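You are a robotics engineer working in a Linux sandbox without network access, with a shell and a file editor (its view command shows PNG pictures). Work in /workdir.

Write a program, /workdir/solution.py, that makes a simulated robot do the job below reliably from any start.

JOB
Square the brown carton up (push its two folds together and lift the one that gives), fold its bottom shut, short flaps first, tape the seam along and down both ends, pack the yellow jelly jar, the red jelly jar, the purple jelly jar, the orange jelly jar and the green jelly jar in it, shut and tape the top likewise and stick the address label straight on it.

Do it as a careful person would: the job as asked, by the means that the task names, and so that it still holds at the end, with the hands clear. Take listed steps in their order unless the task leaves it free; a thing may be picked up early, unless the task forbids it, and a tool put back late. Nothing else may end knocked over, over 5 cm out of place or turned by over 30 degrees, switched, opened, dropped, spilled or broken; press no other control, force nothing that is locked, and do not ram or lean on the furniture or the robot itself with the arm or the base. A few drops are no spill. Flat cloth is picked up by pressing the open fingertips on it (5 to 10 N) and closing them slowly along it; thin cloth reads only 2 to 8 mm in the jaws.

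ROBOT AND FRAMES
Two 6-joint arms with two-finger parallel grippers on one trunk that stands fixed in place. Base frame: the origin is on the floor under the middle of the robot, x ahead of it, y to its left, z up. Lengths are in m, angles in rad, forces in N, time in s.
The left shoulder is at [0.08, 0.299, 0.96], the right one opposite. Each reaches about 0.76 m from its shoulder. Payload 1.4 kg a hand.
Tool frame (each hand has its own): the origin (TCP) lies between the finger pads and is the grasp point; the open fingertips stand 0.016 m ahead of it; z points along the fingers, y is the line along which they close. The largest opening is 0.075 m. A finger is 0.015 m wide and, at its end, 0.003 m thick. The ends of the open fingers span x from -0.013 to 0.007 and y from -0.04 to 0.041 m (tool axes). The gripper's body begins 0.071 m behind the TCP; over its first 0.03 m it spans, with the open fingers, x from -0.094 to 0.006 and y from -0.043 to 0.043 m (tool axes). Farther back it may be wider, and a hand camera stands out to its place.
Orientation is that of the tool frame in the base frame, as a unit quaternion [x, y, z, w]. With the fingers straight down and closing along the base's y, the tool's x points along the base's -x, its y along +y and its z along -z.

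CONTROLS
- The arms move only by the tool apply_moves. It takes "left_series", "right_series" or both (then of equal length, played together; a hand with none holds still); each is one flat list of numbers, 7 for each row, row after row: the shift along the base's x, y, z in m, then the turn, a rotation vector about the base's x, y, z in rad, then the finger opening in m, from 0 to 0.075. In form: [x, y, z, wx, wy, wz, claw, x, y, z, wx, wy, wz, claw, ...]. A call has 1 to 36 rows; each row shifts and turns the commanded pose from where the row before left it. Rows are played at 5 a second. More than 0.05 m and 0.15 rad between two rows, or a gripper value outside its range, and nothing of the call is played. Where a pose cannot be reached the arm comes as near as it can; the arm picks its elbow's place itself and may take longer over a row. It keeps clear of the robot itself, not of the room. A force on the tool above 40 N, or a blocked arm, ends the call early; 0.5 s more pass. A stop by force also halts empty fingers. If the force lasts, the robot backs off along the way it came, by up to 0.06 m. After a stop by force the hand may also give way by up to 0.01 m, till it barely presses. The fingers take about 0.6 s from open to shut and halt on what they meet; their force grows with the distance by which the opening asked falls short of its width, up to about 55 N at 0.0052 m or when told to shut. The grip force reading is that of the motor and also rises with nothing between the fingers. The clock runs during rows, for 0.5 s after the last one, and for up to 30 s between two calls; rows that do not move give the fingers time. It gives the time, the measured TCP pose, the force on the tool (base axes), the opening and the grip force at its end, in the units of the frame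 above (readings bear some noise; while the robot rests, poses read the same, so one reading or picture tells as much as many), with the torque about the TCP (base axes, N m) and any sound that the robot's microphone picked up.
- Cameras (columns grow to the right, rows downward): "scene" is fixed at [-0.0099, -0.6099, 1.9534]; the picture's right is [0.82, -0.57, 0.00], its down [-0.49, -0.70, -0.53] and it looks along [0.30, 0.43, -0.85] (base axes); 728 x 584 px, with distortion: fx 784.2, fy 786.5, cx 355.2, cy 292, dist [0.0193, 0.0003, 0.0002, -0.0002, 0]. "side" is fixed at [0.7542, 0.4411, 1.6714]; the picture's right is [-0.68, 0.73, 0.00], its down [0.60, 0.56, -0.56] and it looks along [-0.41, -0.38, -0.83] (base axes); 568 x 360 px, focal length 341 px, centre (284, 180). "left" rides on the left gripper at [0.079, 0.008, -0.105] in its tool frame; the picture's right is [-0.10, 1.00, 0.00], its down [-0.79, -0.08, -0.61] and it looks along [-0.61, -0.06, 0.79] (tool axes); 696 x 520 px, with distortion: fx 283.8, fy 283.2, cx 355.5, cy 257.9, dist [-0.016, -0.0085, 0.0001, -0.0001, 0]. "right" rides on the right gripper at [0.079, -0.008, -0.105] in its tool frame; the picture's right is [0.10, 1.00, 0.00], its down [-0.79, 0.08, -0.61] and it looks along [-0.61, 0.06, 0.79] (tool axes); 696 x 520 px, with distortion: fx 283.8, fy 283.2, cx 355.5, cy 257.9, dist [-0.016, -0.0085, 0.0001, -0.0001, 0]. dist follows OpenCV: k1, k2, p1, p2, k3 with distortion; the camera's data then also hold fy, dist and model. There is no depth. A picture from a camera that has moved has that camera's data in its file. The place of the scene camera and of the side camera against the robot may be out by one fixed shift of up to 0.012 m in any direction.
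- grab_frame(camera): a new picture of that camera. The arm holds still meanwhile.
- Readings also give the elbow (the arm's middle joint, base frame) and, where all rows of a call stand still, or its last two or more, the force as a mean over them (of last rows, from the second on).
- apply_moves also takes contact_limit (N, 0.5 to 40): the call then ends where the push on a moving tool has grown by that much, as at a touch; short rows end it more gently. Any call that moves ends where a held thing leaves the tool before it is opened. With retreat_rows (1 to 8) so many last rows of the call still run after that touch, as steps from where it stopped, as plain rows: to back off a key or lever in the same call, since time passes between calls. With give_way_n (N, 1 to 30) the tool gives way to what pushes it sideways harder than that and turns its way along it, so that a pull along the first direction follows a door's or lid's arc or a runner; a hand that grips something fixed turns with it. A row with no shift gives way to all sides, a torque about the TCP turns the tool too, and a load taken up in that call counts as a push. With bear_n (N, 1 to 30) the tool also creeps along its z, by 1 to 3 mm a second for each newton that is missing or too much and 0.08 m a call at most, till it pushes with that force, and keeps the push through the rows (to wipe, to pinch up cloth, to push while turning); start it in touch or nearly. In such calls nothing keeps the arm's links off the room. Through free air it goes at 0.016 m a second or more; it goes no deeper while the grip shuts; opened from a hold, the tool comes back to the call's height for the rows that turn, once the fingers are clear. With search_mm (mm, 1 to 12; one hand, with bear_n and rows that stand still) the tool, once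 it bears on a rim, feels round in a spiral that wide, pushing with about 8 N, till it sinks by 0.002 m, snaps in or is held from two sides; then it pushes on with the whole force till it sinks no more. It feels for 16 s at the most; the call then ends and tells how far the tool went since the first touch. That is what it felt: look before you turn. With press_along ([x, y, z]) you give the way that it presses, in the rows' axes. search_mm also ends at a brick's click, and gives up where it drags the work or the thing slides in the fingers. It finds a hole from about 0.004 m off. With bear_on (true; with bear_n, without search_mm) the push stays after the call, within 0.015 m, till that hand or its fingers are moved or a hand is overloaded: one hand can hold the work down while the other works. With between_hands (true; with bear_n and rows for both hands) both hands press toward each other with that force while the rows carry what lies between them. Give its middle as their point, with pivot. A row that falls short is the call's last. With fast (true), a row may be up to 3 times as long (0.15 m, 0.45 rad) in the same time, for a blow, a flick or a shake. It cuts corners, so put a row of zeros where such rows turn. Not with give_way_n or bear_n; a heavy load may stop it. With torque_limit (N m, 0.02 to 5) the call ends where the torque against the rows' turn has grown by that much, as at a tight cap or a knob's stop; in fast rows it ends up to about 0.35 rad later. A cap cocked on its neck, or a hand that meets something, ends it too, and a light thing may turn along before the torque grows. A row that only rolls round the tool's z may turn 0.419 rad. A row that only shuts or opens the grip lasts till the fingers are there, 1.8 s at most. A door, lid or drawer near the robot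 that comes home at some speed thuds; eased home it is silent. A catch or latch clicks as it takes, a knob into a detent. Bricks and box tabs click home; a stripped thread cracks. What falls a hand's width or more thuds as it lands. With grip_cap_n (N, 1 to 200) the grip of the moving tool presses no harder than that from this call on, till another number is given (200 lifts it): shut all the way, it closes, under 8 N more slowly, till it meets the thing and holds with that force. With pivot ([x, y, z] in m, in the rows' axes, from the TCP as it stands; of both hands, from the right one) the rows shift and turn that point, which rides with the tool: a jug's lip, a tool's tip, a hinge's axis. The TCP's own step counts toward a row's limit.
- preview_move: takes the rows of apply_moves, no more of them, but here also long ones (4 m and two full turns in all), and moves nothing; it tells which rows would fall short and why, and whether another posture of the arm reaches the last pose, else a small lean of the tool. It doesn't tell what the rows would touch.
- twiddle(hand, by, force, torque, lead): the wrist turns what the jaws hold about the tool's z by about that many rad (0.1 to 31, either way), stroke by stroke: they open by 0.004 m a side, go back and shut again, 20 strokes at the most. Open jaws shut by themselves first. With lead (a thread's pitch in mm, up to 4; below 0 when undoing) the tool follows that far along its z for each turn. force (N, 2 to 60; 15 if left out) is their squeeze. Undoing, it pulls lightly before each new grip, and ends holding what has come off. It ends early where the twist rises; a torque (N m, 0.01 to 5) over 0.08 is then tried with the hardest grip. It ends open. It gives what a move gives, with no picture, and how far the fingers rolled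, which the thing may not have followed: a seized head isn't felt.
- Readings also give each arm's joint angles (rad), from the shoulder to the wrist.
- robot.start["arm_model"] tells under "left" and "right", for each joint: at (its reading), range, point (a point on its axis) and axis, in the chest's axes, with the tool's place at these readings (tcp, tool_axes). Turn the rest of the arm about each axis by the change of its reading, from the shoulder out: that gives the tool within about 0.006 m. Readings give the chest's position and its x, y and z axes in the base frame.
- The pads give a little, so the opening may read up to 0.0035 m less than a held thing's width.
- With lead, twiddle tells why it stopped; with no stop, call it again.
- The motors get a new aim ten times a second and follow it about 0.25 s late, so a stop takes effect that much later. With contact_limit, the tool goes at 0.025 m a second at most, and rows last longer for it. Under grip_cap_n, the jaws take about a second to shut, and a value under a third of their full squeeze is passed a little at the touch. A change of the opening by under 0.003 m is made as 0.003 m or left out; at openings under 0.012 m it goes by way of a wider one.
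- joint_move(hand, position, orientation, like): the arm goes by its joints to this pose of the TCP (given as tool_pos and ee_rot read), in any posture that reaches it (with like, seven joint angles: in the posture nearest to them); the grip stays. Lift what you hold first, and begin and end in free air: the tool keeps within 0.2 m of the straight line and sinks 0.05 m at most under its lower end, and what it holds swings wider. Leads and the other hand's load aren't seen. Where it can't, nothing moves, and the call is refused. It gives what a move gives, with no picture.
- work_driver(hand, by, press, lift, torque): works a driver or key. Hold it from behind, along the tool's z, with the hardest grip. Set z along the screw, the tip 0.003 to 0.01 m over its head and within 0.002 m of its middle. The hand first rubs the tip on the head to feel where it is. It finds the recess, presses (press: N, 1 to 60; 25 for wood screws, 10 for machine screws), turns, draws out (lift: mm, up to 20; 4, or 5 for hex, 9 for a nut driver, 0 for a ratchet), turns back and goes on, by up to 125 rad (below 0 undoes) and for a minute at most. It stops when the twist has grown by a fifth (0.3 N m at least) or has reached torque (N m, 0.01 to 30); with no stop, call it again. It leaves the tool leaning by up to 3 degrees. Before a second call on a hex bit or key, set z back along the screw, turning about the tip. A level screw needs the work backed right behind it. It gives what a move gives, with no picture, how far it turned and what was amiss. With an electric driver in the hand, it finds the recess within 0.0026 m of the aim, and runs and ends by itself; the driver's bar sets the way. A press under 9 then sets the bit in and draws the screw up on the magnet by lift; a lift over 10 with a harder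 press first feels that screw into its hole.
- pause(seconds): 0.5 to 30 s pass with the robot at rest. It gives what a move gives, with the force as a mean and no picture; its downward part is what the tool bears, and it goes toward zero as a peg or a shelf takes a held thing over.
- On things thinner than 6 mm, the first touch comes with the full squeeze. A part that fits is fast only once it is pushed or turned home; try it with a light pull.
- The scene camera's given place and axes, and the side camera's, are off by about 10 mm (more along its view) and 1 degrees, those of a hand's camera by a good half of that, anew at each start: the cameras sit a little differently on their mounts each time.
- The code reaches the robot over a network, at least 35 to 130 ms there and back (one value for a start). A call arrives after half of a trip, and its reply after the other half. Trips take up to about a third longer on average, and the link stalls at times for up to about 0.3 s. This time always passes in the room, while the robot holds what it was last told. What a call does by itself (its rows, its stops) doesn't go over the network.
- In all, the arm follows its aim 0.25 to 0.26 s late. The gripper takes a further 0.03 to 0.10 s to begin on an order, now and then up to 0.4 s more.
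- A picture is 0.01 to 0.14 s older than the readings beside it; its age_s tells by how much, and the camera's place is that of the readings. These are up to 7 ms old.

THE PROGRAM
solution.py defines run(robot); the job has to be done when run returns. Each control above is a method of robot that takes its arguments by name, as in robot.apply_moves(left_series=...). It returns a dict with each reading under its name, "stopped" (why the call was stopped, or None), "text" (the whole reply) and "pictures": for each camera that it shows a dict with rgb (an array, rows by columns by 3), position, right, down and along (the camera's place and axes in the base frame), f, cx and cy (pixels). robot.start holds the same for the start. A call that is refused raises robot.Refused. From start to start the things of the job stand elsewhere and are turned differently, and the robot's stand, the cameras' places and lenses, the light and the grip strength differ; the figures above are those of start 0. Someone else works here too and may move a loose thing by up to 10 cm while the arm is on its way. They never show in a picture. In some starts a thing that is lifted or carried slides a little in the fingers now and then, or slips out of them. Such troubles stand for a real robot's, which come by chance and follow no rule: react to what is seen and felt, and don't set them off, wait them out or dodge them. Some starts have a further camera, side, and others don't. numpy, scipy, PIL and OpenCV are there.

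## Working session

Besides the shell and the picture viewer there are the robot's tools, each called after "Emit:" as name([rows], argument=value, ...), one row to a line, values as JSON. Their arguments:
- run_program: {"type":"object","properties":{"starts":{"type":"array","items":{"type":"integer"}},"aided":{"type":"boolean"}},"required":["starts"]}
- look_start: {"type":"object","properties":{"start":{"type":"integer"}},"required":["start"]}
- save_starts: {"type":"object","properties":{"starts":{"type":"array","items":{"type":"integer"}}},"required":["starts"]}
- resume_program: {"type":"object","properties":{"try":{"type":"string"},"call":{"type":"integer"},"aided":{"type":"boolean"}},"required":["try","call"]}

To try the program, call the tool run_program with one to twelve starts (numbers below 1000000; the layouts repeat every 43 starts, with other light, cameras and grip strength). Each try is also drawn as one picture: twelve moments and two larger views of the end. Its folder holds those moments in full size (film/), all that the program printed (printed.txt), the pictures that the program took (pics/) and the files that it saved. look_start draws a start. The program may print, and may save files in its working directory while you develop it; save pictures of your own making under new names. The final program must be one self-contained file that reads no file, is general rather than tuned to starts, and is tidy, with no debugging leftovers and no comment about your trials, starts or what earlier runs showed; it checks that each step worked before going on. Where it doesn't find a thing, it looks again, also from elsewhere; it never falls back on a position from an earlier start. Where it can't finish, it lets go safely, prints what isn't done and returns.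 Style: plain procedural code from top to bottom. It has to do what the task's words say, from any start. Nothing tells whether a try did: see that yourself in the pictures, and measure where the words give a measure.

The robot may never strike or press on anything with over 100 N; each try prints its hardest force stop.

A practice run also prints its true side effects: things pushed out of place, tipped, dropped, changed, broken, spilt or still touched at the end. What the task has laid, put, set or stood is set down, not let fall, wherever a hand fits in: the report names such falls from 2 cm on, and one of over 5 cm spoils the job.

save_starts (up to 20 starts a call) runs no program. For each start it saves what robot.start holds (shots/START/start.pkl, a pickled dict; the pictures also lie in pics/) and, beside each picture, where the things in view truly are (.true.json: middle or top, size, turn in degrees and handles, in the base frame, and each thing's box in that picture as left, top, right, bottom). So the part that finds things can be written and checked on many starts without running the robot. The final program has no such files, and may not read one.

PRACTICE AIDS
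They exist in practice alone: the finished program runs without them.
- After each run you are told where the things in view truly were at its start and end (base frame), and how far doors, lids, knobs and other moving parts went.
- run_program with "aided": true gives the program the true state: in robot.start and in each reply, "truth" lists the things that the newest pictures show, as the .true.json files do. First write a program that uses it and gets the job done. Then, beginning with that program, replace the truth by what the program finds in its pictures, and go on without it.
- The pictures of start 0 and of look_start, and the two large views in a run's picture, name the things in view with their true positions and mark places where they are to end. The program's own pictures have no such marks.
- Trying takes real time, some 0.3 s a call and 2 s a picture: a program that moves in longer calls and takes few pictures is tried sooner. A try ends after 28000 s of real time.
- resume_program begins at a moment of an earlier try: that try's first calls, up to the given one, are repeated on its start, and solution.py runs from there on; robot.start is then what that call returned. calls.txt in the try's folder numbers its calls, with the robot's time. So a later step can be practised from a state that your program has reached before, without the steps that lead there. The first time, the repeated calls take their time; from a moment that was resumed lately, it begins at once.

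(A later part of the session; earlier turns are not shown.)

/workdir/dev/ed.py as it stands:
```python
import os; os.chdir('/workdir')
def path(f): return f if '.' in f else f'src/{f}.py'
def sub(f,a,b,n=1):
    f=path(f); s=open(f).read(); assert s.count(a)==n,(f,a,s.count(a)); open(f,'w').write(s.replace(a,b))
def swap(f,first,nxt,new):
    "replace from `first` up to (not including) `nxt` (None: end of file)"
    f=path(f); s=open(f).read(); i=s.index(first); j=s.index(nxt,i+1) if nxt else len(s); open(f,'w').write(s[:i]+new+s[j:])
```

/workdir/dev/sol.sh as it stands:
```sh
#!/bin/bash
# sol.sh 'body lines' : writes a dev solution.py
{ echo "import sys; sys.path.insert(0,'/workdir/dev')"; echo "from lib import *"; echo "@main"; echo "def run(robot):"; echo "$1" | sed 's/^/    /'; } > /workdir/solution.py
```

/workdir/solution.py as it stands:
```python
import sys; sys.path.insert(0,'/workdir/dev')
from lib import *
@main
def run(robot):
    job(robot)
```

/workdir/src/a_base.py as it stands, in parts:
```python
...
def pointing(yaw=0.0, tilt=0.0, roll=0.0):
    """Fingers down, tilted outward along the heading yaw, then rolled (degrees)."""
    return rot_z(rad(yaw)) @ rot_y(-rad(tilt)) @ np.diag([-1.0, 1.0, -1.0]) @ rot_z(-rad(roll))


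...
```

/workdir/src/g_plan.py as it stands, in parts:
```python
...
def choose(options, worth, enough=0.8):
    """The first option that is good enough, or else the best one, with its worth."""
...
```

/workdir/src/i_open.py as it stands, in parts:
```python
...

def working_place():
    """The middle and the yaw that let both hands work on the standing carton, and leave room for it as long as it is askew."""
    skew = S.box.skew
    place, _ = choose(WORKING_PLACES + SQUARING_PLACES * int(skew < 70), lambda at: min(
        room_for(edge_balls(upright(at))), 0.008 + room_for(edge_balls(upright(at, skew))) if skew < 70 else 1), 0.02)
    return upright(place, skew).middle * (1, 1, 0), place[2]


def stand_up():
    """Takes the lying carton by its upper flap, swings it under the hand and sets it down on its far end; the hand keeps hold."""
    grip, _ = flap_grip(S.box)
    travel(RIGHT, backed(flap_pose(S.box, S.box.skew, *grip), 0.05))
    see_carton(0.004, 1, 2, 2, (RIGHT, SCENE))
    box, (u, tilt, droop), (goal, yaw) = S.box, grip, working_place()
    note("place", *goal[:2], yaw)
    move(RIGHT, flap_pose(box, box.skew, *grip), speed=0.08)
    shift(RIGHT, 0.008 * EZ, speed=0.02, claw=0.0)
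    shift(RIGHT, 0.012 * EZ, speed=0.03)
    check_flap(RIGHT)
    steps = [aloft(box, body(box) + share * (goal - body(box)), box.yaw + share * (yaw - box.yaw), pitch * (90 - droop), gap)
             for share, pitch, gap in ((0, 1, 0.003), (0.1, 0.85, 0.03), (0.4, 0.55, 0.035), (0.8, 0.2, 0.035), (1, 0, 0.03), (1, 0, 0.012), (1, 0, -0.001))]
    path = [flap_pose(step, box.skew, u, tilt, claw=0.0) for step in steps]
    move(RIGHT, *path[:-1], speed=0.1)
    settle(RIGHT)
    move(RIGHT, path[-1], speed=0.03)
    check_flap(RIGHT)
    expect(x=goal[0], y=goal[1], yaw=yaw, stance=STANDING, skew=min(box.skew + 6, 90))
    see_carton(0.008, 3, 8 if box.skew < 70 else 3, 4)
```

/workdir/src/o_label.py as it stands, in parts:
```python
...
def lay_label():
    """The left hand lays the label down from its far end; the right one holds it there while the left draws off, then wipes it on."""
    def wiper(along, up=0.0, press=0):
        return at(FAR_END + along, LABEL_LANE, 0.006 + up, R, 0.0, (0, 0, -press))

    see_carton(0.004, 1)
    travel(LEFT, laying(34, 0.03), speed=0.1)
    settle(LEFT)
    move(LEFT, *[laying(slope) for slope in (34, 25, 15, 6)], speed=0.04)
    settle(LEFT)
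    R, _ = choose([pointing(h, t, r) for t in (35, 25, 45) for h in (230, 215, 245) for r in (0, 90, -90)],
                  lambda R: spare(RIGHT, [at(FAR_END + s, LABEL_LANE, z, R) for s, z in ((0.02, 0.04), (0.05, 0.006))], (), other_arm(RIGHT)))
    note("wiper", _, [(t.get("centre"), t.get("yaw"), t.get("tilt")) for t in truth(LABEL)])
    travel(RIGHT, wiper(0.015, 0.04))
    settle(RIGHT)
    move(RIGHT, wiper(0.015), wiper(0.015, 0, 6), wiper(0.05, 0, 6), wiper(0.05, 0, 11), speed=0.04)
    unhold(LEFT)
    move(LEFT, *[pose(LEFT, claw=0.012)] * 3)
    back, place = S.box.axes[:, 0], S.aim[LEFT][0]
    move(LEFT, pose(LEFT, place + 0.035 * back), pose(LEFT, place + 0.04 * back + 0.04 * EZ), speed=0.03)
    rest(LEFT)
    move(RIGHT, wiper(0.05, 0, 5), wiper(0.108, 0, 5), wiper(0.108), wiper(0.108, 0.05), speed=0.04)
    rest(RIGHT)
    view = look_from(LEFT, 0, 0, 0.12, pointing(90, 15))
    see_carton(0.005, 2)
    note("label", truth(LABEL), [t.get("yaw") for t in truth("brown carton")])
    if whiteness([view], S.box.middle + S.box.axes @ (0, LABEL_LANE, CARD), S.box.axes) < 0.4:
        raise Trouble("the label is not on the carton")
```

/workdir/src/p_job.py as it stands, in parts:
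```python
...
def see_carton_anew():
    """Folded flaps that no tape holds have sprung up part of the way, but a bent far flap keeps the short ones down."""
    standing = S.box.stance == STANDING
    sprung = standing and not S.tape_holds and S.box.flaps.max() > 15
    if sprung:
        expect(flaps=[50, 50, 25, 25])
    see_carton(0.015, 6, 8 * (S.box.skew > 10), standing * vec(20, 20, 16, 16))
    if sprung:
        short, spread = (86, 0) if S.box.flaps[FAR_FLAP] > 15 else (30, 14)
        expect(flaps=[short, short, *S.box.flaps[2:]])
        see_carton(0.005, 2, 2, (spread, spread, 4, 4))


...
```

```bash
cd /workdir && python3 - <<'E'
import sys; sys.path.insert(0,'dev')
from ed import *
sub('o_label','pointing(90, 15))','pointing(150, 15))')
sub('p_job','''    standing = S.box.stance == STANDING
    sprung = standing and not S.tape_holds and S.box.flaps.max() > 15
''','''    loose = S.box.stance == STANDING and not S.tape_holds
    sprung = loose and S.box.flaps.max() > 15
''')
sub('p_job','standing * vec(20, 20, 16, 16)','loose * vec(20, 20, 16, 16)')
sub('i_open','''def working_place():''','''def working_place(skew):''')
sub('i_open','''    skew = S.box.skew
    place, _ = choose(WORKING''','''    place, _ = choose(WORKING''')
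sub('i_open','''    box, (u, tilt, droop), (goal, yaw) = S.box, grip, working_place()
''','''    box, (u, tilt, droop), relaxed = S.box, grip, min(S.box.skew + 6, 90)
    goal, yaw = working_place(relaxed)
''')
sub('i_open','skew=min(box.skew + 6, 90))','skew=relaxed)')
sub('j_close','working_place()','working_place(S.box.skew)')
E
(python3 dev/allq.py 9 19 29 21 35 0 13 | cut -c1-400 > /tmp/aq.txt 2>&1 &); python3 dev/dry.py; cat /tmp/aq.txt
```

```text
end 0 891
travel.l[r0.04 ] travel.r[r0.04 ] together.r[r0.04 ] stand_up.r[r0.10 ] fold.r[r0.11 ] close.l[O-17 B-15] let_go_of_flap.r[r0.10 ] let_go_of_flap.l[r0.10 ] close.r[r0.12 O-18 B-15] turn_far_flap.r[r0.11 ] roll.r[O-5 ] roll.l[O-5 ] lift_off.l[r0.14 ] hand_over.l[O-17 ] hand_over.r[r0.04 O-17 ] set_down.r[B-14] take_jar.l[r0.13 ] pack_jar.l[r0.04 ] set_down.l[B-14] take_jar.r[r0.04 ] pack_jar.r[r0.04 ] take_label.l[B-3]
9 park yellow left 52 [0.4  0.33 0.73] 1; slide [ 0.   -0.02  0.  ] 1.0; draw; room  approach.l[r-0.04] take_jar.l[r-0.06 B-16] stand_jar.l[T-3] stand_up.r[r-0.11] look_from.l[r-0.28] tip_over.l[B-12] take_label.l[B-8 O-23] lay_label.l[O-18] 3s
19 park red left 0 [0.47 0.41 0.73] 0.95; park yellow left 0 [0.37 0.41 0.73] 0.81; slide [  0.02   0.   -10.  ] 0.9; draw; room; room  approach.l[r-0.11] take_jar.l[r-0.11 B-15] stand_jar.l[T-3] stand_up.r[r-0.08] look_from.l[r-0.43] tip_over.l[B-12] take_label.l[B-8 O-41] lay_label.l[O-22] 4s
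29 park red left 0 [0.47 0.33 0.73] 1; park yellow left 0 [0.37 0.31 0.73] 1; slide [  0.   0. -10.] 0.84; draw; place 0.4 -0.0 -113; park green right 24 [ 0.47 -0.63  0.73] 0.79; room  approach.l[r-0.07] take_jar.l[r-0.08 B-15] stand_jar.l[T-3] stand_up.r[r-0.12] hover.l[B-9] look_from.l[r-0.33] tip_over.r[r-0.19] take_jar.r[r-0.06 B-15] stand_jar.r[T-3] take_label.l[B-8 O-35] lay_label.l[O-28] 4
21 park red left 0 [0.47 0.31 0.73] 1; park purple left 0 [0.37 0.31 0.73] 1; park yellow right 44 [ 0.42 -0.38  0.73] 1; slide [  0.     0.04 -20.  ] 1.0; place 0.41 0.02 -117; park orange right 28 [ 0.47 -0.6   0.73] 1; room; room  approach.l[r-0.07] take_jar.l[r-0.08 B-15] stand_jar.l[T-3] approach.r[r-0.04] take_jar.r[r-0.06 B-17] stand_jar.r[T-3] stand_up.r[r-0.07] look_from.l[r-0.44] tip_ove
35 park purple left 0 [0.4  0.31 0.73] 1; park red left 0 [0.47 0.39 0.73] 1; park yellow right 56 [ 0.37 -0.62  0.73] 0.16; slide [0.06 0.   0.  ] 0.89; park green right 32 [ 0.47 -0.64  0.73] 1  approach.l[r-0.10] take_jar.l[r-0.10 B-15] stand_jar.l[T-3] approach.r[r-0.10] take_jar.r[r-0.10 B-15] stand_jar.r[T-3] look_from.l[r-0.14] 5s
0 park yellow left 0 [0.4  0.31 0.73] 1  stand_jar.l[T-3] look_from.l[r-0.14] tip_over.l[B-3] take_jar.r[r-0.04 B-15] 3s
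13 park red left 8 [0.4  0.31 0.73] 1; park green right 20 [ 0.47 -0.54  0.73] 1; room  take_jar.l[r-0.06 B-15] stand_jar.l[T-3] stand_up.r[r-0.09] approach.r[r-0.06] hover.l[B-1] look_from.l[r-0.28] tip_over.l[B-10] take_jar.r[r-0.07 B-15] stand_jar.r[T-3] take_label.l[B-8 O-23] lay_label.l[O-18] 3s
```

```bash
cd /workdir && for c in "0, 0, 0.08, pointing(110, 25)" "-0.02, -0.02, 0.08, pointing(120, 25)" "-0.02, -0.02, 0.08, pointing(135, 25)"; do sed -i "s/view = look_from(LEFT, .*/view = look_from(LEFT, $c)/" src/o_label.py; echo $c; python3 dev/allq.py 0 19 21 | grep -o "look_from[^ ]*"; done
```

```text
0, 0, 0.08, pointing(110, 25)
look_from.l[r-0.18]
look_from.l[r-0.19]
-0.02, -0.02, 0.08, pointing(120, 25)
look_from.l[r-0.15]
look_from.l[r-0.16]
-0.02, -0.02, 0.08, pointing(135, 25)
look_from.l[r-0.16]
look_from.l[r-0.17]
```

```bash
cd /workdir && sed -i "s/view = look_from(LEFT, .*/view = look_from(LEFT, -0.02, -0.02, 0.08, pointing(120, 25))/" src/o_label.py && dev/sol.sh "job(robot)" && python3 dev/allq.py 0 | cut -c1-200; cp -r src /tmp/src126
```

```text
0 park yellow left 0 [0.4  0.31 0.73] 1  stand_jar.l[T-3] tip_over.l[B-3] take_jar.r[r-0.04 B-15] 3s
```

Emit:
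run_program(starts=[45,47,49,50,52,53,54,56,62,66,72,77], aided=true)

```text
start 45: the program ran to its end; ended at 972 s after 626 calls; force stops 0; side effects: none; picture: runs/126_start45/film.png
truly, at the start (base frame, m): brown carton middle [0.495, 0.085, 0.742], turned -90.0 degrees; jelly jar middle [0.414, 0.472, 0.772], turned -6.0 degrees; brown carton inside top [0.45, 0.085, 0.818], turned -90.0 degrees; jelly jar middle [0.374, 0.347, 0.772], turned 90.0 degrees; jelly jar middle [0.682, 0.167, 0.772], turned -81.0 degrees; jelly jar middle [0.408, -0.485, 0.772], turned -178.0 degrees; jelly jar middle [0.54, -0.455, 0.772], turned 132.0 degrees; address label middle [0.59, 0.305, 0.815], turned -90.0 degrees; red tape gun middle [0.539, -0.303, 0.769], turned 5.0 degrees; brown carton right bottom flap middle [0.41, -0.1, 0.744], turned to -0.0 degrees (shut 90.0, open 0.0); parcel twine middle [0.66, -0.49, 0.778], turned -90.0 degrees; gift tag box middle [0.62, 0.535, 0.755], turned -82.0 degrees; brown carton back bottom flap middle [0.406, -0.065, 0.751], turned to 0.0 degrees (shut 90.0, open 0.0)
truly, at the end (base frame, m): brown carton middle [0.495, 0.085, 0.742], turned -90.0 degrees; jelly jar middle [0.414, 0.472, 0.772], turned -6.0 degrees; brown carton inside top [0.45, 0.085, 0.818], turned -90.0 degrees; jelly jar middle [0.374, 0.347, 0.772], turned 90.0 degrees; jelly jar middle [0.682, 0.167, 0.772], turned -81.0 degrees; jelly jar middle [0.408, -0.485, 0.772], turned -178.0 degrees; jelly jar middle [0.54, -0.455, 0.772], turned 132.0 degrees; address label middle [0.59, 0.305, 0.815], turned -90.0 degrees; brown carton right bottom flap middle [0.41, -0.1, 0.744], turned to -0.0 degrees (shut 90.0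, open 0.0); brown carton left bottom flap middle [0.41, 0.12, 0.748], turned to 0.0 degrees (shut 90.0, open 0.0); brown carton back bottom flap middle [0.406, -0.065, 0.751], turned to 0.0 degrees (shut 90.0, open 0.0); brown carton front bottom flap middle [0.406, 0.085, 0.742], turned to 0.0 degrees (shut 90.0, open 0.0); red tape gun middle [0.539, -0.303, 0.769], turned 5.0 degrees; brown carton right wall middle [0.495, -0.1, 0.744], turned to 2.0 degrees (shut 90.0, open 0.0); brown carton left wall middle [0.495, 0.12, 0.748], turned to 2.0 degrees (shut 90.0, open 0.0); brown carton back wall middle [0.495, -0.065, 0.751], turned to 178.0 degrees (shut 90.0, open 0.0)
truly, parts that move: brown carton right bottom flap turns from 90 (shut) to 0 (open) degrees: -0 at the start, -0 to -0 on the way, -0 at the end; brown carton back bottom flap turns from 90 (shut) to 0 (open) degrees: 0 at the start, 0 to 0 on the way, 0 at the end; brown carton left bottom flap turns from 90 (shut) to 0 (open) degrees: 0 at the start, 0 to 0 on the way, 0 at the end; brown carton front bottom flap turns from 90 (shut) to 0 (open) degrees: 0 at the start, 0 to 0 on the way, 0 at the end; brown carton left wall turns from 90 (shut) to 0 (open) degrees: 2 at the start, 2 to 2 on the way, 2 at the end; brown carton right wall turns from 90 (shut) to 0 (open) degrees: 2 at the start, 2 to 2 on the way, 2 at the end; brown carton back wall turns from 90 (shut) to 0 (open) degrees: 178 at the start, 178 to 178 on the way, 178 at the end; brown carton left top flap turns from 90 (shut) to 0 (open) degrees: 0 at the start, 0 to 0 on the way, 0 at the end
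survey: not found: orange
survey: not found: orange
survey: not found: orange
survey: not found: orange
survey: not found: orange

start 47: the program ran to its end; ended at 1463 s after 842 calls; force stops 0; side effects: none; picture: runs/126_start47/film.png
truly, at the start (base frame, m): brown carton middle [0.416, 0.067, 0.742], turned -65.0 degrees; jelly jar middle [0.46, 0.36, 0.772], turned 28.0 degrees; brown carton inside top [0.376, 0.047, 0.818], turned -65.0 degrees; jelly jar middle [0.375, 0.329, 0.772], turned -161.0 degrees; jelly jar middle [0.466, 0.452, 0.772], turned -132.0 degrees; jelly jar middle [0.463, -0.444, 0.772], turned 30.0 degrees; jelly jar middle [0.35, -0.408, 0.772], turned 159.0 degrees; address label middle [0.58, 0.339, 0.815], turned -92.0 degrees; parcel twine middle [0.61, -0.44, 0.778], turned -90.0 degrees; red tape gun middle [0.536, -0.251, 0.769], turned 9.0 degrees; brown carton right bottom flap middle [0.418, -0.137, 0.744], turned to -0.0 degrees (shut 90.0, open 0.0); brown carton back bottom flap middle [0.4, -0.107, 0.751], turned to 0.0 degrees (shut 90.0, open 0.0); gift tag box middle [0.57, 0.585, 0.755], turned -82.0 degrees
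truly, at the end (base frame, m): brown carton middle [0.505, -0.109, 0.792], turned -160.0 degrees; jelly jar middle [0.545, 0.001, 0.78], turned 143.0 degrees; brown carton inside top [0.478, -0.037, 0.748], turned -160.0 degrees; jelly jar middle [0.402, -0.049, 0.78], turned -133.0 degrees; jelly jar middle [0.474, -0.021, 0.776], turned 48.0 degrees; jelly jar middle [0.454, -0.093, 0.78], turned 109.0 degrees; jelly jar middle [0.528, -0.067, 0.779], turned -73.0 degrees; address label middle [0.464, -0.016, 0.845], turned -70.0 degrees; brown carton right top flap middle [0.406, -0.062, 0.839], turned to 89.9 degrees (shut 90.0, open 0.0); brown carton right wall middle [0.371, -0.076, 0.792], turned to 88.0 degrees (shut 90.0, open 0.0); brown carton front top flap middle [0.492, -0.073, 0.843], turned to 90.0 degrees (shut 90.0, open 0.0); brown carton back wall middle [0.447, 0.034, 0.792], turned to 92.0 degrees (shut 90.0, open 0.0); brown carton back top flap middle [0.46, -0.002, 0.843], turned to 90.2 degrees (shut 90.0, open 0.0); red tape gun middle [0.562, -0.304, 0.769], turned 20.0 degrees; label feeder middle [0.606, 0.338, 0.777], turned -92.0 degrees; brown carton back bottom flap middle [0.46, -0.002, 0.742], turned to 90.0 degrees (shut 90.0, open 0.0)
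truly, parts that move: brown carton right bottom flap turns from 90 (shut) to 0 (open) degrees: -0 at the start, -1.6 to 101.2 on the way, 89.7 at the end; brown carton back bottom flap turns from 90 (shut) to 0 (open) degrees: 0 at the start, -7.4 to 90.3 on the way, 90 at the end; brown carton left wall turns from 90 (shut) to 0 (open) degrees: 2 at the start, 2 to 111.4 on the way, 88 at the end; brown carton left top flap turns from 90 (shut) to 0 (open) degrees: 0 at the start, -0.7 to 104.4 on the way, 89.9 at the end; brown carton front top flap turns from 90 (shut) to 0 (open) degrees: 0 at the start, -9.1 to 90.3 on the way, 90 at the end; brown carton right wall turns from 90 (shut) to 0 (open) degrees: 2 at the start, 2 to 93.2 on the way, 88 at the end; brown carton back wall turns from 90 (shut) to 0 (open) degrees: 178 at the start, 68.6 to 178 on the way, 92 at the end; brown carton left bottom flap turns from 90 (shut) to 0 (open) degrees: 0 at the start, 0 to 102.7 on the way, 89.7 at the end
pack jar: a move was stopped (stopped in row 5 (left hand): the held thing left the tool; the commanded pose is now the measured one)
shut and tape: a move was stopped (stopped in row 20 (right hand): the held thing left the tool; the commanded pose is now the measured one)

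start 49: the program ran to its end; ended at 1480 s after 846 calls; force stops 0; side effects: none; picture: runs/126_start49/film.png
truly, at the start (base frame, m): brown carton middle [0.495, 0.135, 0.742], turned -90.0 degrees; jelly jar middle [0.404, 0.309, 0.772], turned -67.0 degrees; brown carton inside top [0.45, 0.135, 0.818], turned -90.0 degrees; jelly jar middle [0.388, 0.486, 0.772], turned -109.0 degrees; jelly jar middle [0.435, 0.399, 0.772], turned 92.0 degrees; jelly jar middle [0.544, -0.376, 0.772], turned -138.0 degrees; jelly jar middle [0.374, -0.433, 0.772], turned 126.0 degrees; address label middle [0.59, 0.355, 0.815], turned -90.0 degrees; brown carton left bottom flap middle [0.41, 0.17, 0.748], turned to 0.0 degrees (shut 90.0, open 0.0); brown carton front bottom flap middle [0.406, 0.135, 0.742], turned to 0.0 degrees (shut 90.0, open 0.0); brown carton left wall middle [0.495, 0.17, 0.748], turned to 2.0 degrees (shut 90.0, open 0.0); brown carton back bottom flap middle [0.406, -0.015, 0.751], turned to 0.0 degrees (shut 90.0, open 0.0); brown carton left top flap middle [0.58, 0.17, 0.748], turned to 0.0 degrees (shut 90.0, open 0.0); red tape gun middle [0.539, -0.253, 0.769], turned 5.0 degrees; brown carton front top flap middle [0.584, 0.135, 0.742], turned to 0.0 degrees (shut 90.0, open 0.0); label feeder middle [0.616, 0.355, 0.777], turned -90.0 degrees
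truly, at the end (base frame, m): brown carton middle [0.502, -0.018, 0.792], turned -121.0 degrees; jelly jar middle [0.465, 0.094, 0.78], turned -166.0 degrees; brown carton inside top [0.437, 0.022, 0.748], turned -121.0 degrees; jelly jar middle [0.385, -0.041, 0.78], turned -78.0 degrees; jelly jar middle [0.422, 0.028, 0.776], turned -43.0 degrees; jelly jar middle [0.453, -0.034, 0.779], turned -64.0 degrees; jelly jar middle [0.493, 0.033, 0.779], turned -60.0 degrees; address label middle [0.59, 0.355, 0.815], turned -90.0 degrees; brown carton back top flap middle [0.369, 0.058, 0.881], turned to 0.7 degrees (shut 90.0, open 0.0); brown carton right top flap middle [0.396, -0.043, 0.845], turned to 81.3 degrees (shut 90.0, open 0.0); brown carton right wall middle [0.378, -0.076, 0.792], turned to 88.4 degrees (shut 90.0, open 0.0); brown carton left top flap middle [0.474, 0.083, 0.841], turned to 86.9 degrees (shut 90.0, open 0.0); brown carton back wall middle [0.369, 0.058, 0.792], turned to 91.6 degrees (shut 90.0, open 0.0); brown carton left wall middle [0.493, 0.116, 0.792], turned to 88.4 degrees (shut 90.0, open 0.0); brown carton front top flap middle [0.487, -0.009, 0.877], turned to 27.9 degrees (shut 90.0, open 0.0); red tape gun middle [0.543, -0.251, 0.769], turned 5.0 degrees
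truly, parts that move: brown carton left bottom flap turns from 90 (shut) to 0 (open) degrees: 0 at the start, 0 to 102.1 on the way, 89.7 at the end; brown carton front bottom flap turns from 90 (shut) to 0 (open) degrees: 0 at the start, -8.8 to 90.3 on the way, 90 at the end; brown carton left wall turns from 90 (shut) to 0 (open) degrees: 2 at the start, 2 to 109.4 on the way, 88.4 at the end; brown carton back bottom flap turns from 90 (shut) to 0 (open) degrees: 0 at the start, -9.8 to 90.3 on the way, 90 at the end; brown carton left top flap turns from 90 (shut) to 0 (open) degrees: 0 at the start, -0.7 to 102.5 on the way, 86.9 at the end; brown carton front top flap turns from 90 (shut) to 0 (open) degrees: 0 at the start, -11.3 to 56.3 on the way, 27.9 at the end; brown carton back wall turns from 90 (shut) to 0 (open) degrees: 178 at the start, 70.6 to 178 on the way, 91.6 at the end; brown carton right bottom flap turns from 90 (shut) to 0 (open) degrees: -0 at the start, -0.1 to 105.6 on the way, 89.7 at the end
shut and tape: the far flap is jammed
shut and tape: a flap did not fold
shut and tape: a flap did not fold
shut and tape: a flap did not fold
shut and tape: a flap did not fold
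shut and tape: a flap did not fold

start 50: the program ran to its end; ended at 1833 s after 1096 calls; force stops 0; side effects: none; picture: runs/126_start50/film.png
truly, at the start (base frame, m): brown carton middle [0.455, 0.071, 0.742], turned -74.0 degrees; jelly jar middle [0.406, 0.324, 0.772], turned -109.0 degrees; brown carton inside top [0.412, 0.059, 0.818], turned -74.0 degrees; jelly jar middle [0.512, 0.311, 0.772], turned -89.0 degrees; jelly jar middle [0.464, 0.475, 0.772], turned 110.0 degrees; jelly jar middle [0.479, -0.423, 0.772], turned 3.0 degrees; jelly jar middle [0.572, -0.377, 0.772], turned 57.0 degrees; address label middle [0.607, 0.332, 0.815], turned -79.0 degrees; brown carton front bottom flap middle [0.37, 0.047, 0.742], turned to 0.0 degrees (shut 90.0, open 0.0); brown carton left bottom flap middle [0.364, 0.081, 0.748], turned to 0.0 degrees (shut 90.0, open 0.0); brown carton back bottom flap middle [0.41, -0.098, 0.751], turned to 0.0 degrees (shut 90.0, open 0.0); brown carton right bottom flap middle [0.424, -0.13, 0.744], turned to -0.0 degrees (shut 90.0, open 0.0); brown carton left wall middle [0.446, 0.104, 0.748], turned to 2.0 degrees (shut 90.0, open 0.0); brown carton back wall middle [0.496, -0.074, 0.751], turned to 178.0 degrees (shut 90.0, open 0.0); brown carton right wall middle [0.505, -0.108, 0.744], turned to 2.0 degrees (shut 90.0, open 0.0); brown carton left top flap middle [0.527, 0.128, 0.748], turned to 0.0 degrees (shut 90.0, open 0.0)
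truly, at the end (base frame, m): brown carton middle [0.511, -0.111, 0.792], turned -160.0 degrees; jelly jar middle [0.552, 0.003, 0.78], turned 84.0 degrees; brown carton inside top [0.485, -0.038, 0.748], turned -160.0 degrees; jelly jar middle [0.413, -0.054, 0.78], turned 0.0 degrees; jelly jar middle [0.485, -0.024, 0.776], turned -74.0 degrees; jelly jar middle [0.463, -0.096, 0.78], turned 56.0 degrees; jelly jar middle [0.534, -0.062, 0.779], turned 64.0 degrees; address label middle [0.475, -0.016, 0.845], turned -70.0 degrees; brown carton right top flap middle [0.416, -0.063, 0.839], turned to 89.9 degrees (shut 90.0, open 0.0); brown carton right wall middle [0.38, -0.075, 0.792], turned to 90.4 degrees (shut 90.0, open 0.0); brown carton front top flap middle [0.498, -0.075, 0.843], turned to 90.1 degrees (shut 90.0, open 0.0); brown carton back wall middle [0.461, 0.035, 0.792], turned to 89.6 degrees (shut 90.0, open 0.0); brown carton back top flap middle [0.473, -0.001, 0.843], turned to 90.2 degrees (shut 90.0, open 0.0); red tape gun middle [0.526, -0.24, 0.769], turned 4.0 degrees; brown carton front bottom flap middle [0.498, -0.075, 0.742], turned to 90.0 degrees (shut 90.0, open 0.0); brown carton back bottom flap middle [0.473, -0.001, 0.742], turned to 90.0 degrees (shut 90.0, open 0.0)
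truly, parts that move: brown carton front bottom flap turns from 90 (shut) to 0 (open) degrees: 0 at the start, -9.7 to 90.3 on the way, 90 at the end; brown carton left bottom flap turns from 90 (shut) to 0 (open) degrees: 0 at the start, 0 to 99.7 on the way, 89.7 at the end; brown carton back bottom flap turns from 90 (shut) to 0 (open) degrees: 0 at the start, -8.2 to 90.3 on the way, 90 at the end; brown carton right bottom flap turns from 90 (shut) to 0 (open) degrees: -0 at the start, -1.6 to 101.4 on the way, 89.7 at the end; brown carton left wall turns from 90 (shut) to 0 (open) degrees: 2 at the start, 2 to 110.2 on the way, 90.4 at the end; brown carton back wall turns from 90 (shut) to 0 (open) degrees: 178 at the start, 69.8 to 178 on the way, 89.6 at the end; brown carton right wall turns from 90 (shut) to 0 (open) degrees: 2 at the start, 2 to 92.2 on the way, 90.4 at the end; brown carton left top flap turns from 90 (shut) to 0 (open) degrees: 0 at the start, -0.5 to 107.1 on the way, 89.9 at the end
pack jar: the left hand has no hold of the jar
stick label: a move was stopped (out of reach)
stick label: the address label is not to be seen
stick label: the address label is not to be seen
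stick label: the address label is not to be seen
stick label: the address label is not to be seen

start 52: the program ran to its end; ended at 1382 s after 772 calls; force stops 0; side effects: none; picture: runs/126_start52/film.png
truly, at the start (base frame, m): brown carton middle [0.514, 0.071, 0.742], turned -89.0 degrees; jelly jar middle [0.685, 0.17, 0.772], turned -162.0 degrees; brown carton inside top [0.469, 0.07, 0.818], turned -89.0 degrees; jelly jar middle [0.431, 0.469, 0.772], turned 148.0 degrees; jelly jar middle [0.516, 0.43, 0.772], turned -135.0 degrees; jelly jar middle [0.407, -0.455, 0.772], turned -170.0 degrees; jelly jar middle [0.484, -0.506, 0.772], turned -65.0 degrees; address label middle [0.509, 0.27, 0.815], turned -99.0 degrees; red tape gun middle [0.546, -0.297, 0.769], turned 11.0 degrees; brown carton right bottom flap middle [0.43, -0.115, 0.744], turned to -0.0 degrees (shut 90.0, open 0.0); label feeder middle [0.535, 0.266, 0.777], turned -99.0 degrees; parcel twine middle [0.66, -0.54, 0.778], turned -90.0 degrees; gift tag box middle [0.62, 0.485, 0.755], turned -82.0 degrees; brown carton back bottom flap middle [0.426, -0.08, 0.751], turned to 0.0 degrees (shut 90.0, open 0.0)
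truly, at the end (base frame, m): brown carton middle [0.496, -0.02, 0.792], turned -120.0 degrees; jelly jar middle [0.456, 0.09, 0.78], turned 50.0 degrees; brown carton inside top [0.43, 0.019, 0.748], turned -120.0 degrees; jelly jar middle [0.381, -0.041, 0.78], turned 160.0 degrees; jelly jar middle [0.447, -0.037, 0.779], turned -7.0 degrees; jelly jar middle [0.489, 0.029, 0.779], turned 36.0 degrees; address label middle [0.509, 0.27, 0.815], turned -99.0 degrees; brown carton back top flap middle [0.362, 0.053, 0.881], turned to 0.9 degrees (shut 90.0, open 0.0); brown carton right top flap middle [0.39, -0.047, 0.846], turned to 80.2 degrees (shut 90.0, open 0.0); brown carton right wall middle [0.372, -0.08, 0.792], turned to 88.0 degrees (shut 90.0, open 0.0); brown carton left top flap middle [0.467, 0.079, 0.841], turned to 87.6 degrees (shut 90.0, open 0.0); brown carton back wall middle [0.361, 0.053, 0.792], turned to 92.0 degrees (shut 90.0, open 0.0); brown carton left wall middle [0.485, 0.113, 0.792], turned to 88.0 degrees (shut 90.0, open 0.0); label feeder middle [0.535, 0.266, 0.777], turned -99.0 degrees; brown carton front top flap middle [0.481, -0.011, 0.877], turned to 27.1 degrees (shut 90.0, open 0.0); brown carton left bottom flap middle [0.467, 0.079, 0.745], turned to 89.7 degrees (shut 90.0, open 0.0)
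truly, parts that move: brown carton right bottom flap turns from 90 (shut) to 0 (open) degrees: -0 at the start, -0.1 to 102.1 on the way, 89.7 at the end; brown carton back bottom flap turns from 90 (shut) to 0 (open) degrees: 0 at the start, -8.1 to 90.3 on the way, 90 at the end; brown carton left bottom flap turns from 90 (shut) to 0 (open) degrees: 0 at the start, 0 to 100 on the way, 89.7 at the end; brown carton front bottom flap turns from 90 (shut) to 0 (open) degrees: 0 at the start, -9.8 to 90.3 on the way, 90 at the end; brown carton left wall turns from 90 (shut) to 0 (open) degrees: 2 at the start, 2 to 110.2 on the way, 88 at the end; brown carton right wall turns from 90 (shut) to 0 (open) degrees: 2 at the start, 2 to 93.8 on the way, 88 at the end; brown carton back wall turns from 90 (shut) to 0 (open) degrees: 178 at the start, 69.8 to 178 on the way, 92 at the end; brown carton left top flap turns from 90 (shut) to 0 (open) degrees: 0 at the start, -0.7 to 106.1 on the way, 87.6 at the end
shut and tape: a flap did not fold
shut and tape: a flap did not fold
shut and tape: a flap did not fold
shut and tape: a flap did not fold
shut and tape: a flap did not fold

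start 53: the program ran to its end; ended at 1263 s after 750 calls; force stops 0; side effects: none; picture: runs/126_start53/film.png
truly, at the start (base frame, m): brown carton middle [0.465, 0.047, 0.742], turned -96.0 degrees; jelly jar middle [0.398, 0.305, 0.772], turned -22.0 degrees; brown carton inside top [0.421, 0.052, 0.818], turned -96.0 degrees; jelly jar middle [0.511, 0.502, 0.772], turned 117.0 degrees; jelly jar middle [0.392, 0.499, 0.772], turned -81.0 degrees; jelly jar middle [0.561, -0.433, 0.772], turned -18.0 degrees; jelly jar middle [0.432, -0.482, 0.772], turned -1.0 degrees; address label middle [0.584, 0.342, 0.815], turned -86.0 degrees; brown carton right bottom flap middle [0.362, -0.129, 0.744], turned to -0.0 degrees (shut 90.0, open 0.0); red tape gun middle [0.563, -0.27, 0.769], turned -4.0 degrees; brown carton right wall middle [0.447, -0.137, 0.744], turned to 2.0 degrees (shut 90.0, open 0.0); brown carton back bottom flap middle [0.362, -0.093, 0.751], turned to 0.0 degrees (shut 90.0, open 0.0); brown carton back wall middle [0.45, -0.102, 0.751], turned to 178.0 degrees (shut 90.0, open 0.0); parcel twine middle [0.66, -0.44, 0.778], turned -90.0 degrees; brown carton back top flap middle [0.539, -0.111, 0.751], turned to 0.0 degrees (shut 90.0, open 0.0); label feeder middle [0.61, 0.343, 0.777], turned -86.0 degrees
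truly, at the end (base frame, m): brown carton middle [0.507, -0.021, 0.793], turned -120.0 degrees; jelly jar middle [0.466, 0.093, 0.78], turned -143.0 degrees; brown carton inside top [0.441, 0.017, 0.748], turned -120.0 degrees; jelly jar middle [0.392, -0.041, 0.78], turned 78.0 degrees; jelly jar middle [0.391, 0.507, 0.773], turned 148.0 degrees; jelly jar middle [0.561, -0.433, 0.772], turned -18.0 degrees; jelly jar middle [0.432, -0.482, 0.772], turned -1.0 degrees; address label middle [0.584, 0.342, 0.815], turned -86.0 degrees; brown carton back top flap middle [0.372, 0.052, 0.881], turned to 1.0 degrees (shut 90.0, open 0.0); brown carton right top flap middle [0.384, -0.081, 0.878], turned to 1.2 degrees (shut 90.0, open 0.0); brown carton left top flap middle [0.495, 0.113, 0.878], turned to -1.1 degrees (shut 90.0, open 0.0); brown carton right wall middle [0.384, -0.082, 0.793], turned to 88.5 degrees (shut 90.0, open 0.0); brown carton back wall middle [0.372, 0.052, 0.792], turned to 91.5 degrees (shut 90.0, open 0.0); brown carton left wall middle [0.495, 0.113, 0.793], turned to 88.5 degrees (shut 90.0, open 0.0); brown carton front top flap middle [0.506, -0.021, 0.882], turned to 0.7 degrees (shut 90.0, open 0.0); brown carton left bottom flap middle [0.477, 0.079, 0.746], turned to 89.9 degrees (shut 90.0, open 0.0)
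truly, parts that move: brown carton right bottom flap turns from 90 (shut) to 0 (open) degrees: -0 at the start, -1.5 to 100.1 on the way, 89.9 at the end; brown carton right wall turns from 90 (shut) to 0 (open) degrees: 2 at the start, 2 to 89.5 on the way, 88.5 at the end; brown carton back bottom flap turns from 90 (shut) to 0 (open) degrees: 0 at the start, -13.4 to 90.3 on the way, 89.8 at the end; brown carton back wall turns from 90 (shut) to 0 (open) degrees: 178 at the start, 70.4 to 178 on the way, 91.5 at the end; brown carton back top flap turns from 90 (shut) to 0 (open) degrees: 0 at the start, -0.7 to 1 on the way, 1 at the end; brown carton left bottom flap turns from 90 (shut) to 0 (open) degrees: 0 at the start, 0 to 103.3 on the way, 89.9 at the end; brown carton right top flap turns from 90 (shut) to 0 (open) degrees: -0 at the start, -0 to 1.3 on the way, 1.2 at the end; brown carton left wall turns from 90 (shut) to 0 (open) degrees: 2 at the start, 2 to 109.6 on the way, 88.5 at the end
shut and tape: a move was stopped (stopped in row 5 (left hand): the arm was blocked; the commanded pose is now the measured one)
shut and tape: a move was stopped (stopped in row 16 (left hand): the arm was blocked; the commanded pose is now the measured one)
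pack jar: the purple jar does not go in
pack jar: the purple jar does not go in
pack jar: the purple jar does not go in
pack jar: the purple jar does not go in
pack jar: the purple jar does not go in

start 54: the program ran to its end; ended at 1123 s after 658 calls; force stops 0; side effects: none; picture: runs/126_start54/film.png
truly, at the start (base frame, m): brown carton middle [0.451, -0.089, 0.742], turned -65.0 degrees; jelly jar middle [0.49, 0.249, 0.772], turned 179.0 degrees; brown carton inside top [0.411, -0.108, 0.819], turned -65.0 degrees; jelly jar middle [0.51, 0.164, 0.772], turned 16.0 degrees; jelly jar middle [0.524, 0.399, 0.772], turned -92.0 degrees; jelly jar middle [0.424, -0.572, 0.772], turned 8.0 degrees; jelly jar middle [0.514, -0.588, 0.772], turned -95.0 degrees; address label middle [0.639, 0.22, 0.815], turned -62.0 degrees; brown carton right bottom flap middle [0.452, -0.293, 0.744], turned to -0.0 degrees (shut 90.0, open 0.0); brown carton back bottom flap middle [0.433, -0.262, 0.751], turned to 0.1 degrees (shut 90.0, open 0.0); red tape gun middle [0.573, -0.367, 0.769], turned -6.0 degrees; gift tag box middle [0.62, 0.435, 0.755], turned -82.0 degrees; brown carton back wall middle [0.514, -0.225, 0.751], turned to 178.0 degrees (shut 90.0, open 0.0); brown carton front bottom flap middle [0.371, -0.126, 0.742], turned to 0.0 degrees (shut 90.0, open 0.0)
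truly, at the end (base frame, m): brown carton middle [0.335, 0.073, 0.866], turned -121.0 degrees; jelly jar middle [0.489, 0.305, 0.773], turned -83.0 degrees; brown carton inside top [0.401, 0.034, 0.911], turned -121.0 degrees; jelly jar middle [0.389, 0.306, 0.773], turned 124.0 degrees; jelly jar middle [0.524, 0.399, 0.772], turned -92.0 degrees; jelly jar middle [0.424, -0.572, 0.772], turned 8.0 degrees; jelly jar middle [0.514, -0.588, 0.772], turned -95.0 degrees; address label middle [0.639, 0.22, 0.815], turned -62.0 degrees; brown carton front bottom flap middle [0.334, 0.074, 0.955], turned to -1.2 degrees (shut 90.0, open 0.0); brown carton left bottom flap middle [0.438, 0.098, 0.931], turned to 61.9 degrees (shut 90.0, open 0.0); brown carton left wall middle [0.457, 0.126, 0.866], turned to 87.0 degrees (shut 90.0, open 0.0); brown carton right wall middle [0.342, -0.066, 0.866], turned to 87.0 degrees (shut 90.0, open 0.0); brown carton right bottom flap middle [0.361, -0.037, 0.929], turned to 65.7 degrees (shut 90.0, open 0.0); brown carton front top flap middle [0.336, 0.073, 0.778], turned to 1.3 degrees (shut 90.0, open 0.0); brown carton left top flap middle [0.457, 0.127, 0.782], turned to -1.1 degrees (shut 90.0, open 0.0); brown carton right top flap middle [0.342, -0.065, 0.782], turned to 1.1 degrees (shut 90.0, open 0.0)
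truly, parts that move: brown carton right bottom flap turns from 90 (shut) to 0 (open) degrees: -0 at the start, -0.1 to 107.6 on the way, 65.7 at the end; brown carton back bottom flap turns from 90 (shut) to 0 (open) degrees: 0.1 at the start, -14 to 13.5 on the way, -0.5 at the end; brown carton back wall turns from 90 (shut) to 0 (open) degrees: 178 at the start, 70.4 to 178 on the way, 93 at the end; brown carton front bottom flap turns from 90 (shut) to 0 (open) degrees: 0 at the start, -12.5 to 1.7 on the way, -1.2 at the end; brown carton left bottom flap turns from 90 (shut) to 0 (open) degrees: 0 at the start, 0 to 104 on the way, 61.9 at the end; brown carton back top flap turns from 90 (shut) to 0 (open) degrees: 0 at the start, -0.4 to 1.2 on the way, 0.8 at the end; brown carton left wall turns from 90 (shut) to 0 (open) degrees: 2 at the start, 2 to 109.6 on the way, 87 at the end; brown carton front top flap turns from 90 (shut) to 0 (open) degrees: 0 at the start, -1.8 to 3.6 on the way, 1.3 at the end
shut and tape: the far flap is jammed
shut and tape: the far flap is jammed
shut and tape: the far flap is jammed
shut and tape: the far flap is jammed
shut and tape: the far flap is jammed

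start 56: the program ran to its end; ended at 1831 s after 1069 calls; force stops 0; side effects: none; picture: runs/126_start56/film.png
truly, at the start (base frame, m): brown carton middle [0.495, -0.015, 0.742], turned -90.0 degrees; jelly jar middle [0.442, 0.396, 0.772], turned 54.0 degrees; brown carton inside top [0.45, -0.015, 0.818], turned -90.0 degrees; jelly jar middle [0.482, 0.197, 0.772], turned 25.0 degrees; jelly jar middle [0.594, 0.333, 0.772], turned 154.0 degrees; jelly jar middle [0.408, -0.604, 0.772], turned -163.0 degrees; jelly jar middle [0.573, -0.525, 0.772], turned 169.0 degrees; address label middle [0.59, 0.205, 0.815], turned -90.0 degrees; red tape gun middle [0.539, -0.403, 0.769], turned 5.0 degrees; brown carton right bottom flap middle [0.41, -0.2, 0.744], turned to -0.0 degrees (shut 90.0, open 0.0); gift tag box middle [0.62, 0.435, 0.755], turned -82.0 degrees; brown carton back bottom flap middle [0.406, -0.165, 0.751], turned to 0.0 degrees (shut 90.0, open 0.0)
truly, at the end (base frame, m): brown carton middle [0.528, -0.211, 0.792], turned -163.0 degrees; jelly jar middle [0.576, -0.099, 0.78], turned -121.0 degrees; brown carton inside top [0.506, -0.137, 0.748], turned -163.0 degrees; jelly jar middle [0.428, -0.145, 0.78], turned 62.0 degrees; jelly jar middle [0.501, -0.122, 0.776], turned -112.0 degrees; jelly jar middle [0.478, -0.189, 0.78], turned -85.0 degrees; jelly jar middle [0.556, -0.167, 0.779], turned -135.0 degrees; address label middle [0.55, 0.177, 0.791], turned -88.0 degrees; brown carton right top flap middle [0.432, -0.158, 0.839], turned to 89.9 degrees (shut 90.0, open 0.0); brown carton right wall middle [0.396, -0.17, 0.792], turned to 88.0 degrees (shut 90.0, open 0.0); brown carton front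 top flap middle [0.517, -0.174, 0.843], turned to 89.9 degrees (shut 90.0, open 0.0); brown carton back top flap middle [0.49, -0.102, 0.843], turned to 90.3 degrees (shut 90.0, open 0.0); brown carton back wall middle [0.479, -0.065, 0.792], turned to 92.0 degrees (shut 90.0, open 0.0); brown carton front bottom flap middle [0.517, -0.174, 0.742], turned to 90.0 degrees (shut 90.0, open 0.0); brown carton left top flap middle [0.574, -0.118, 0.839], turned to 89.9 degrees (shut 90.0, open 0.0); brown carton back bottom flap middle [0.49, -0.102, 0.742], turned to 90.0 degrees (shut 90.0, open 0.0)
truly, parts that move: brown carton right bottom flap turns from 90 (shut) to 0 (open) degrees: -0 at the start, -1.6 to 102.3 on the way, 89.7 at the end; brown carton back bottom flap turns from 90 (shut) to 0 (open) degrees: 0 at the start, -12.6 to 90.3 on the way, 90 at the end; brown carton back wall turns from 90 (shut) to 0 (open) degrees: 178 at the start, 71.5 to 178 on the way, 92 at the end; brown carton right wall turns from 90 (shut) to 0 (open) degrees: 2 at the start, 2 to 92.2 on the way, 88 at the end; brown carton right top flap turns from 90 (shut) to 0 (open) degrees: -0 at the start, -0 to 109.7 on the way, 89.9 at the end; brown carton back top flap turns from 90 (shut) to 0 (open) degrees: 0 at the start, -9.1 to 90.3 on the way, 90.3 at the end; brown carton left bottom flap turns from 90 (shut) to 0 (open) degrees: 0 at the start, 0 to 99.8 on the way, 89.7 at the end; brown carton front bottom flap turns from 90 (shut) to 0 (open) degrees: 0 at the start, -13.1 to 90.3 on the way, 90 at the end
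shut and tape: a flap did not fold
stick label: a move was stopped (out of reach)
stick label: a move was stopped (stopped in row 4 (left hand): the held thing left the tool; the commanded pose is now the measured one)
stick label: the address label is not to be seen
stick label: the address label is not to be seen
stick label: the address label is not to be seen

start 62: the program ran to its end; ended at 1861 s after 1092 calls; force stops 0; side effects: none; picture: runs/126_start62/film.png
truly, at the start (base frame, m): brown carton middle [0.445, -0.015, 0.742], turned -90.0 degrees; jelly jar middle [0.467, 0.13, 0.772], turned 1.0 degrees; brown carton inside top [0.4, -0.015, 0.818], turned -90.0 degrees; jelly jar middle [0.424, 0.219, 0.772], turned 160.0 degrees; jelly jar middle [0.413, 0.328, 0.772], turned 97.0 degrees; jelly jar middle [0.313, -0.53, 0.772], turned 24.0 degrees; jelly jar middle [0.51, -0.565, 0.772], turned -152.0 degrees; address label middle [0.54, 0.205, 0.815], turned -90.0 degrees; red tape gun middle [0.489, -0.403, 0.769], turned 5.0 degrees; brown carton right bottom flap middle [0.36, -0.2, 0.744], turned to -0.0 degrees (shut 90.0, open 0.0); brown carton back bottom flap middle [0.356, -0.165, 0.751], turned to 0.0 degrees (shut 90.0, open 0.0); gift tag box middle [0.57, 0.435, 0.755], turned -82.0 degrees; brown carton right wall middle [0.445, -0.2, 0.744], turned to 2.0 degrees (shut 90.0, open 0.0); parcel twine middle [0.61, -0.59, 0.778], turned -90.0 degrees; brown carton back wall middle [0.445, -0.165, 0.751], turned to 178.0 degrees (shut 90.0, open 0.0)
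truly, at the end (base frame, m): brown carton middle [0.523, -0.223, 0.792], turned -159.0 degrees; jelly jar middle [0.56, -0.114, 0.78], turned -79.0 degrees; brown carton inside top [0.496, -0.152, 0.748], turned -159.0 degrees; jelly jar middle [0.421, -0.167, 0.78], turned 0.0 degrees; jelly jar middle [0.488, -0.139, 0.776], turned -65.0 degrees; jelly jar middle [0.471, -0.207, 0.78], turned 167.0 degrees; jelly jar middle [0.536, -0.182, 0.779], turned -111.0 degrees; address label middle [0.256, 0.251, 0.945], turned 37.0 degrees; brown carton right top flap middle [0.426, -0.178, 0.839], turned to 90.0 degrees (shut 90.0, open 0.0); brown carton right wall middle [0.39, -0.192, 0.792], turned to 89.0 degrees (shut 90.0, open 0.0); brown carton front top flap middle [0.509, -0.188, 0.843], turned to 90.2 degrees (shut 90.0, open 0.0); brown carton back top flap middle [0.48, -0.116, 0.843], turned to 90.3 degrees (shut 90.0, open 0.0); red tape gun middle [0.481, -0.401, 0.769], turned 6.0 degrees; brown carton back wall middle [0.466, -0.081, 0.792], turned to 91.0 degrees (shut 90.0, open 0.0); brown carton front bottom flap middle [0.509, -0.188, 0.742], turned to 90.0 degrees (shut 90.0, open 0.0); label feeder middle [0.566, 0.205, 0.777], turned -90.0 degrees
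truly, parts that move: brown carton right bottom flap turns from 90 (shut) to 0 (open) degrees: -0 at the start, -0.9 to 102.9 on the way, 89.7 at the end; brown carton back bottom flap turns from 90 (shut) to 0 (open) degrees: 0 at the start, -12.3 to 90.3 on the way, 90 at the end; brown carton right wall turns from 90 (shut) to 0 (open) degrees: 2 at the start, 2 to 92.3 on the way, 89 at the end; brown carton back wall turns from 90 (shut) to 0 (open) degrees: 178 at the start, 71.9 to 178 on the way, 91 at the end; brown carton right top flap turns from 90 (shut) to 0 (open) degrees: -0 at the start, -0 to 109.7 on the way, 90 at the end; brown carton back top flap turns from 90 (shut) to 0 (open) degrees: 0 at the start, -6.7 to 90.3 on the way, 90.3 at the end; brown carton left bottom flap turns from 90 (shut) to 0 (open) degrees: 0 at the start, 0 to 104.1 on the way, 89.7 at the end; brown carton left wall turns from 90 (shut) to 0 (open) degrees: 2 at the start, 2 to 108.1 on the way, 89 at the end
stick label: a move was stopped (out of reach)
stick label: the address label is not to be seen
stick label: the address label is not to be seen
stick label: the address label is not to be seen
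stick label: the address label is not to be seen

start 66: the program ran to its end; ended at 896 s after 451 calls; force stops 0; side effects: pc carton back top is still touched; picture: runs/126_start66/film.png
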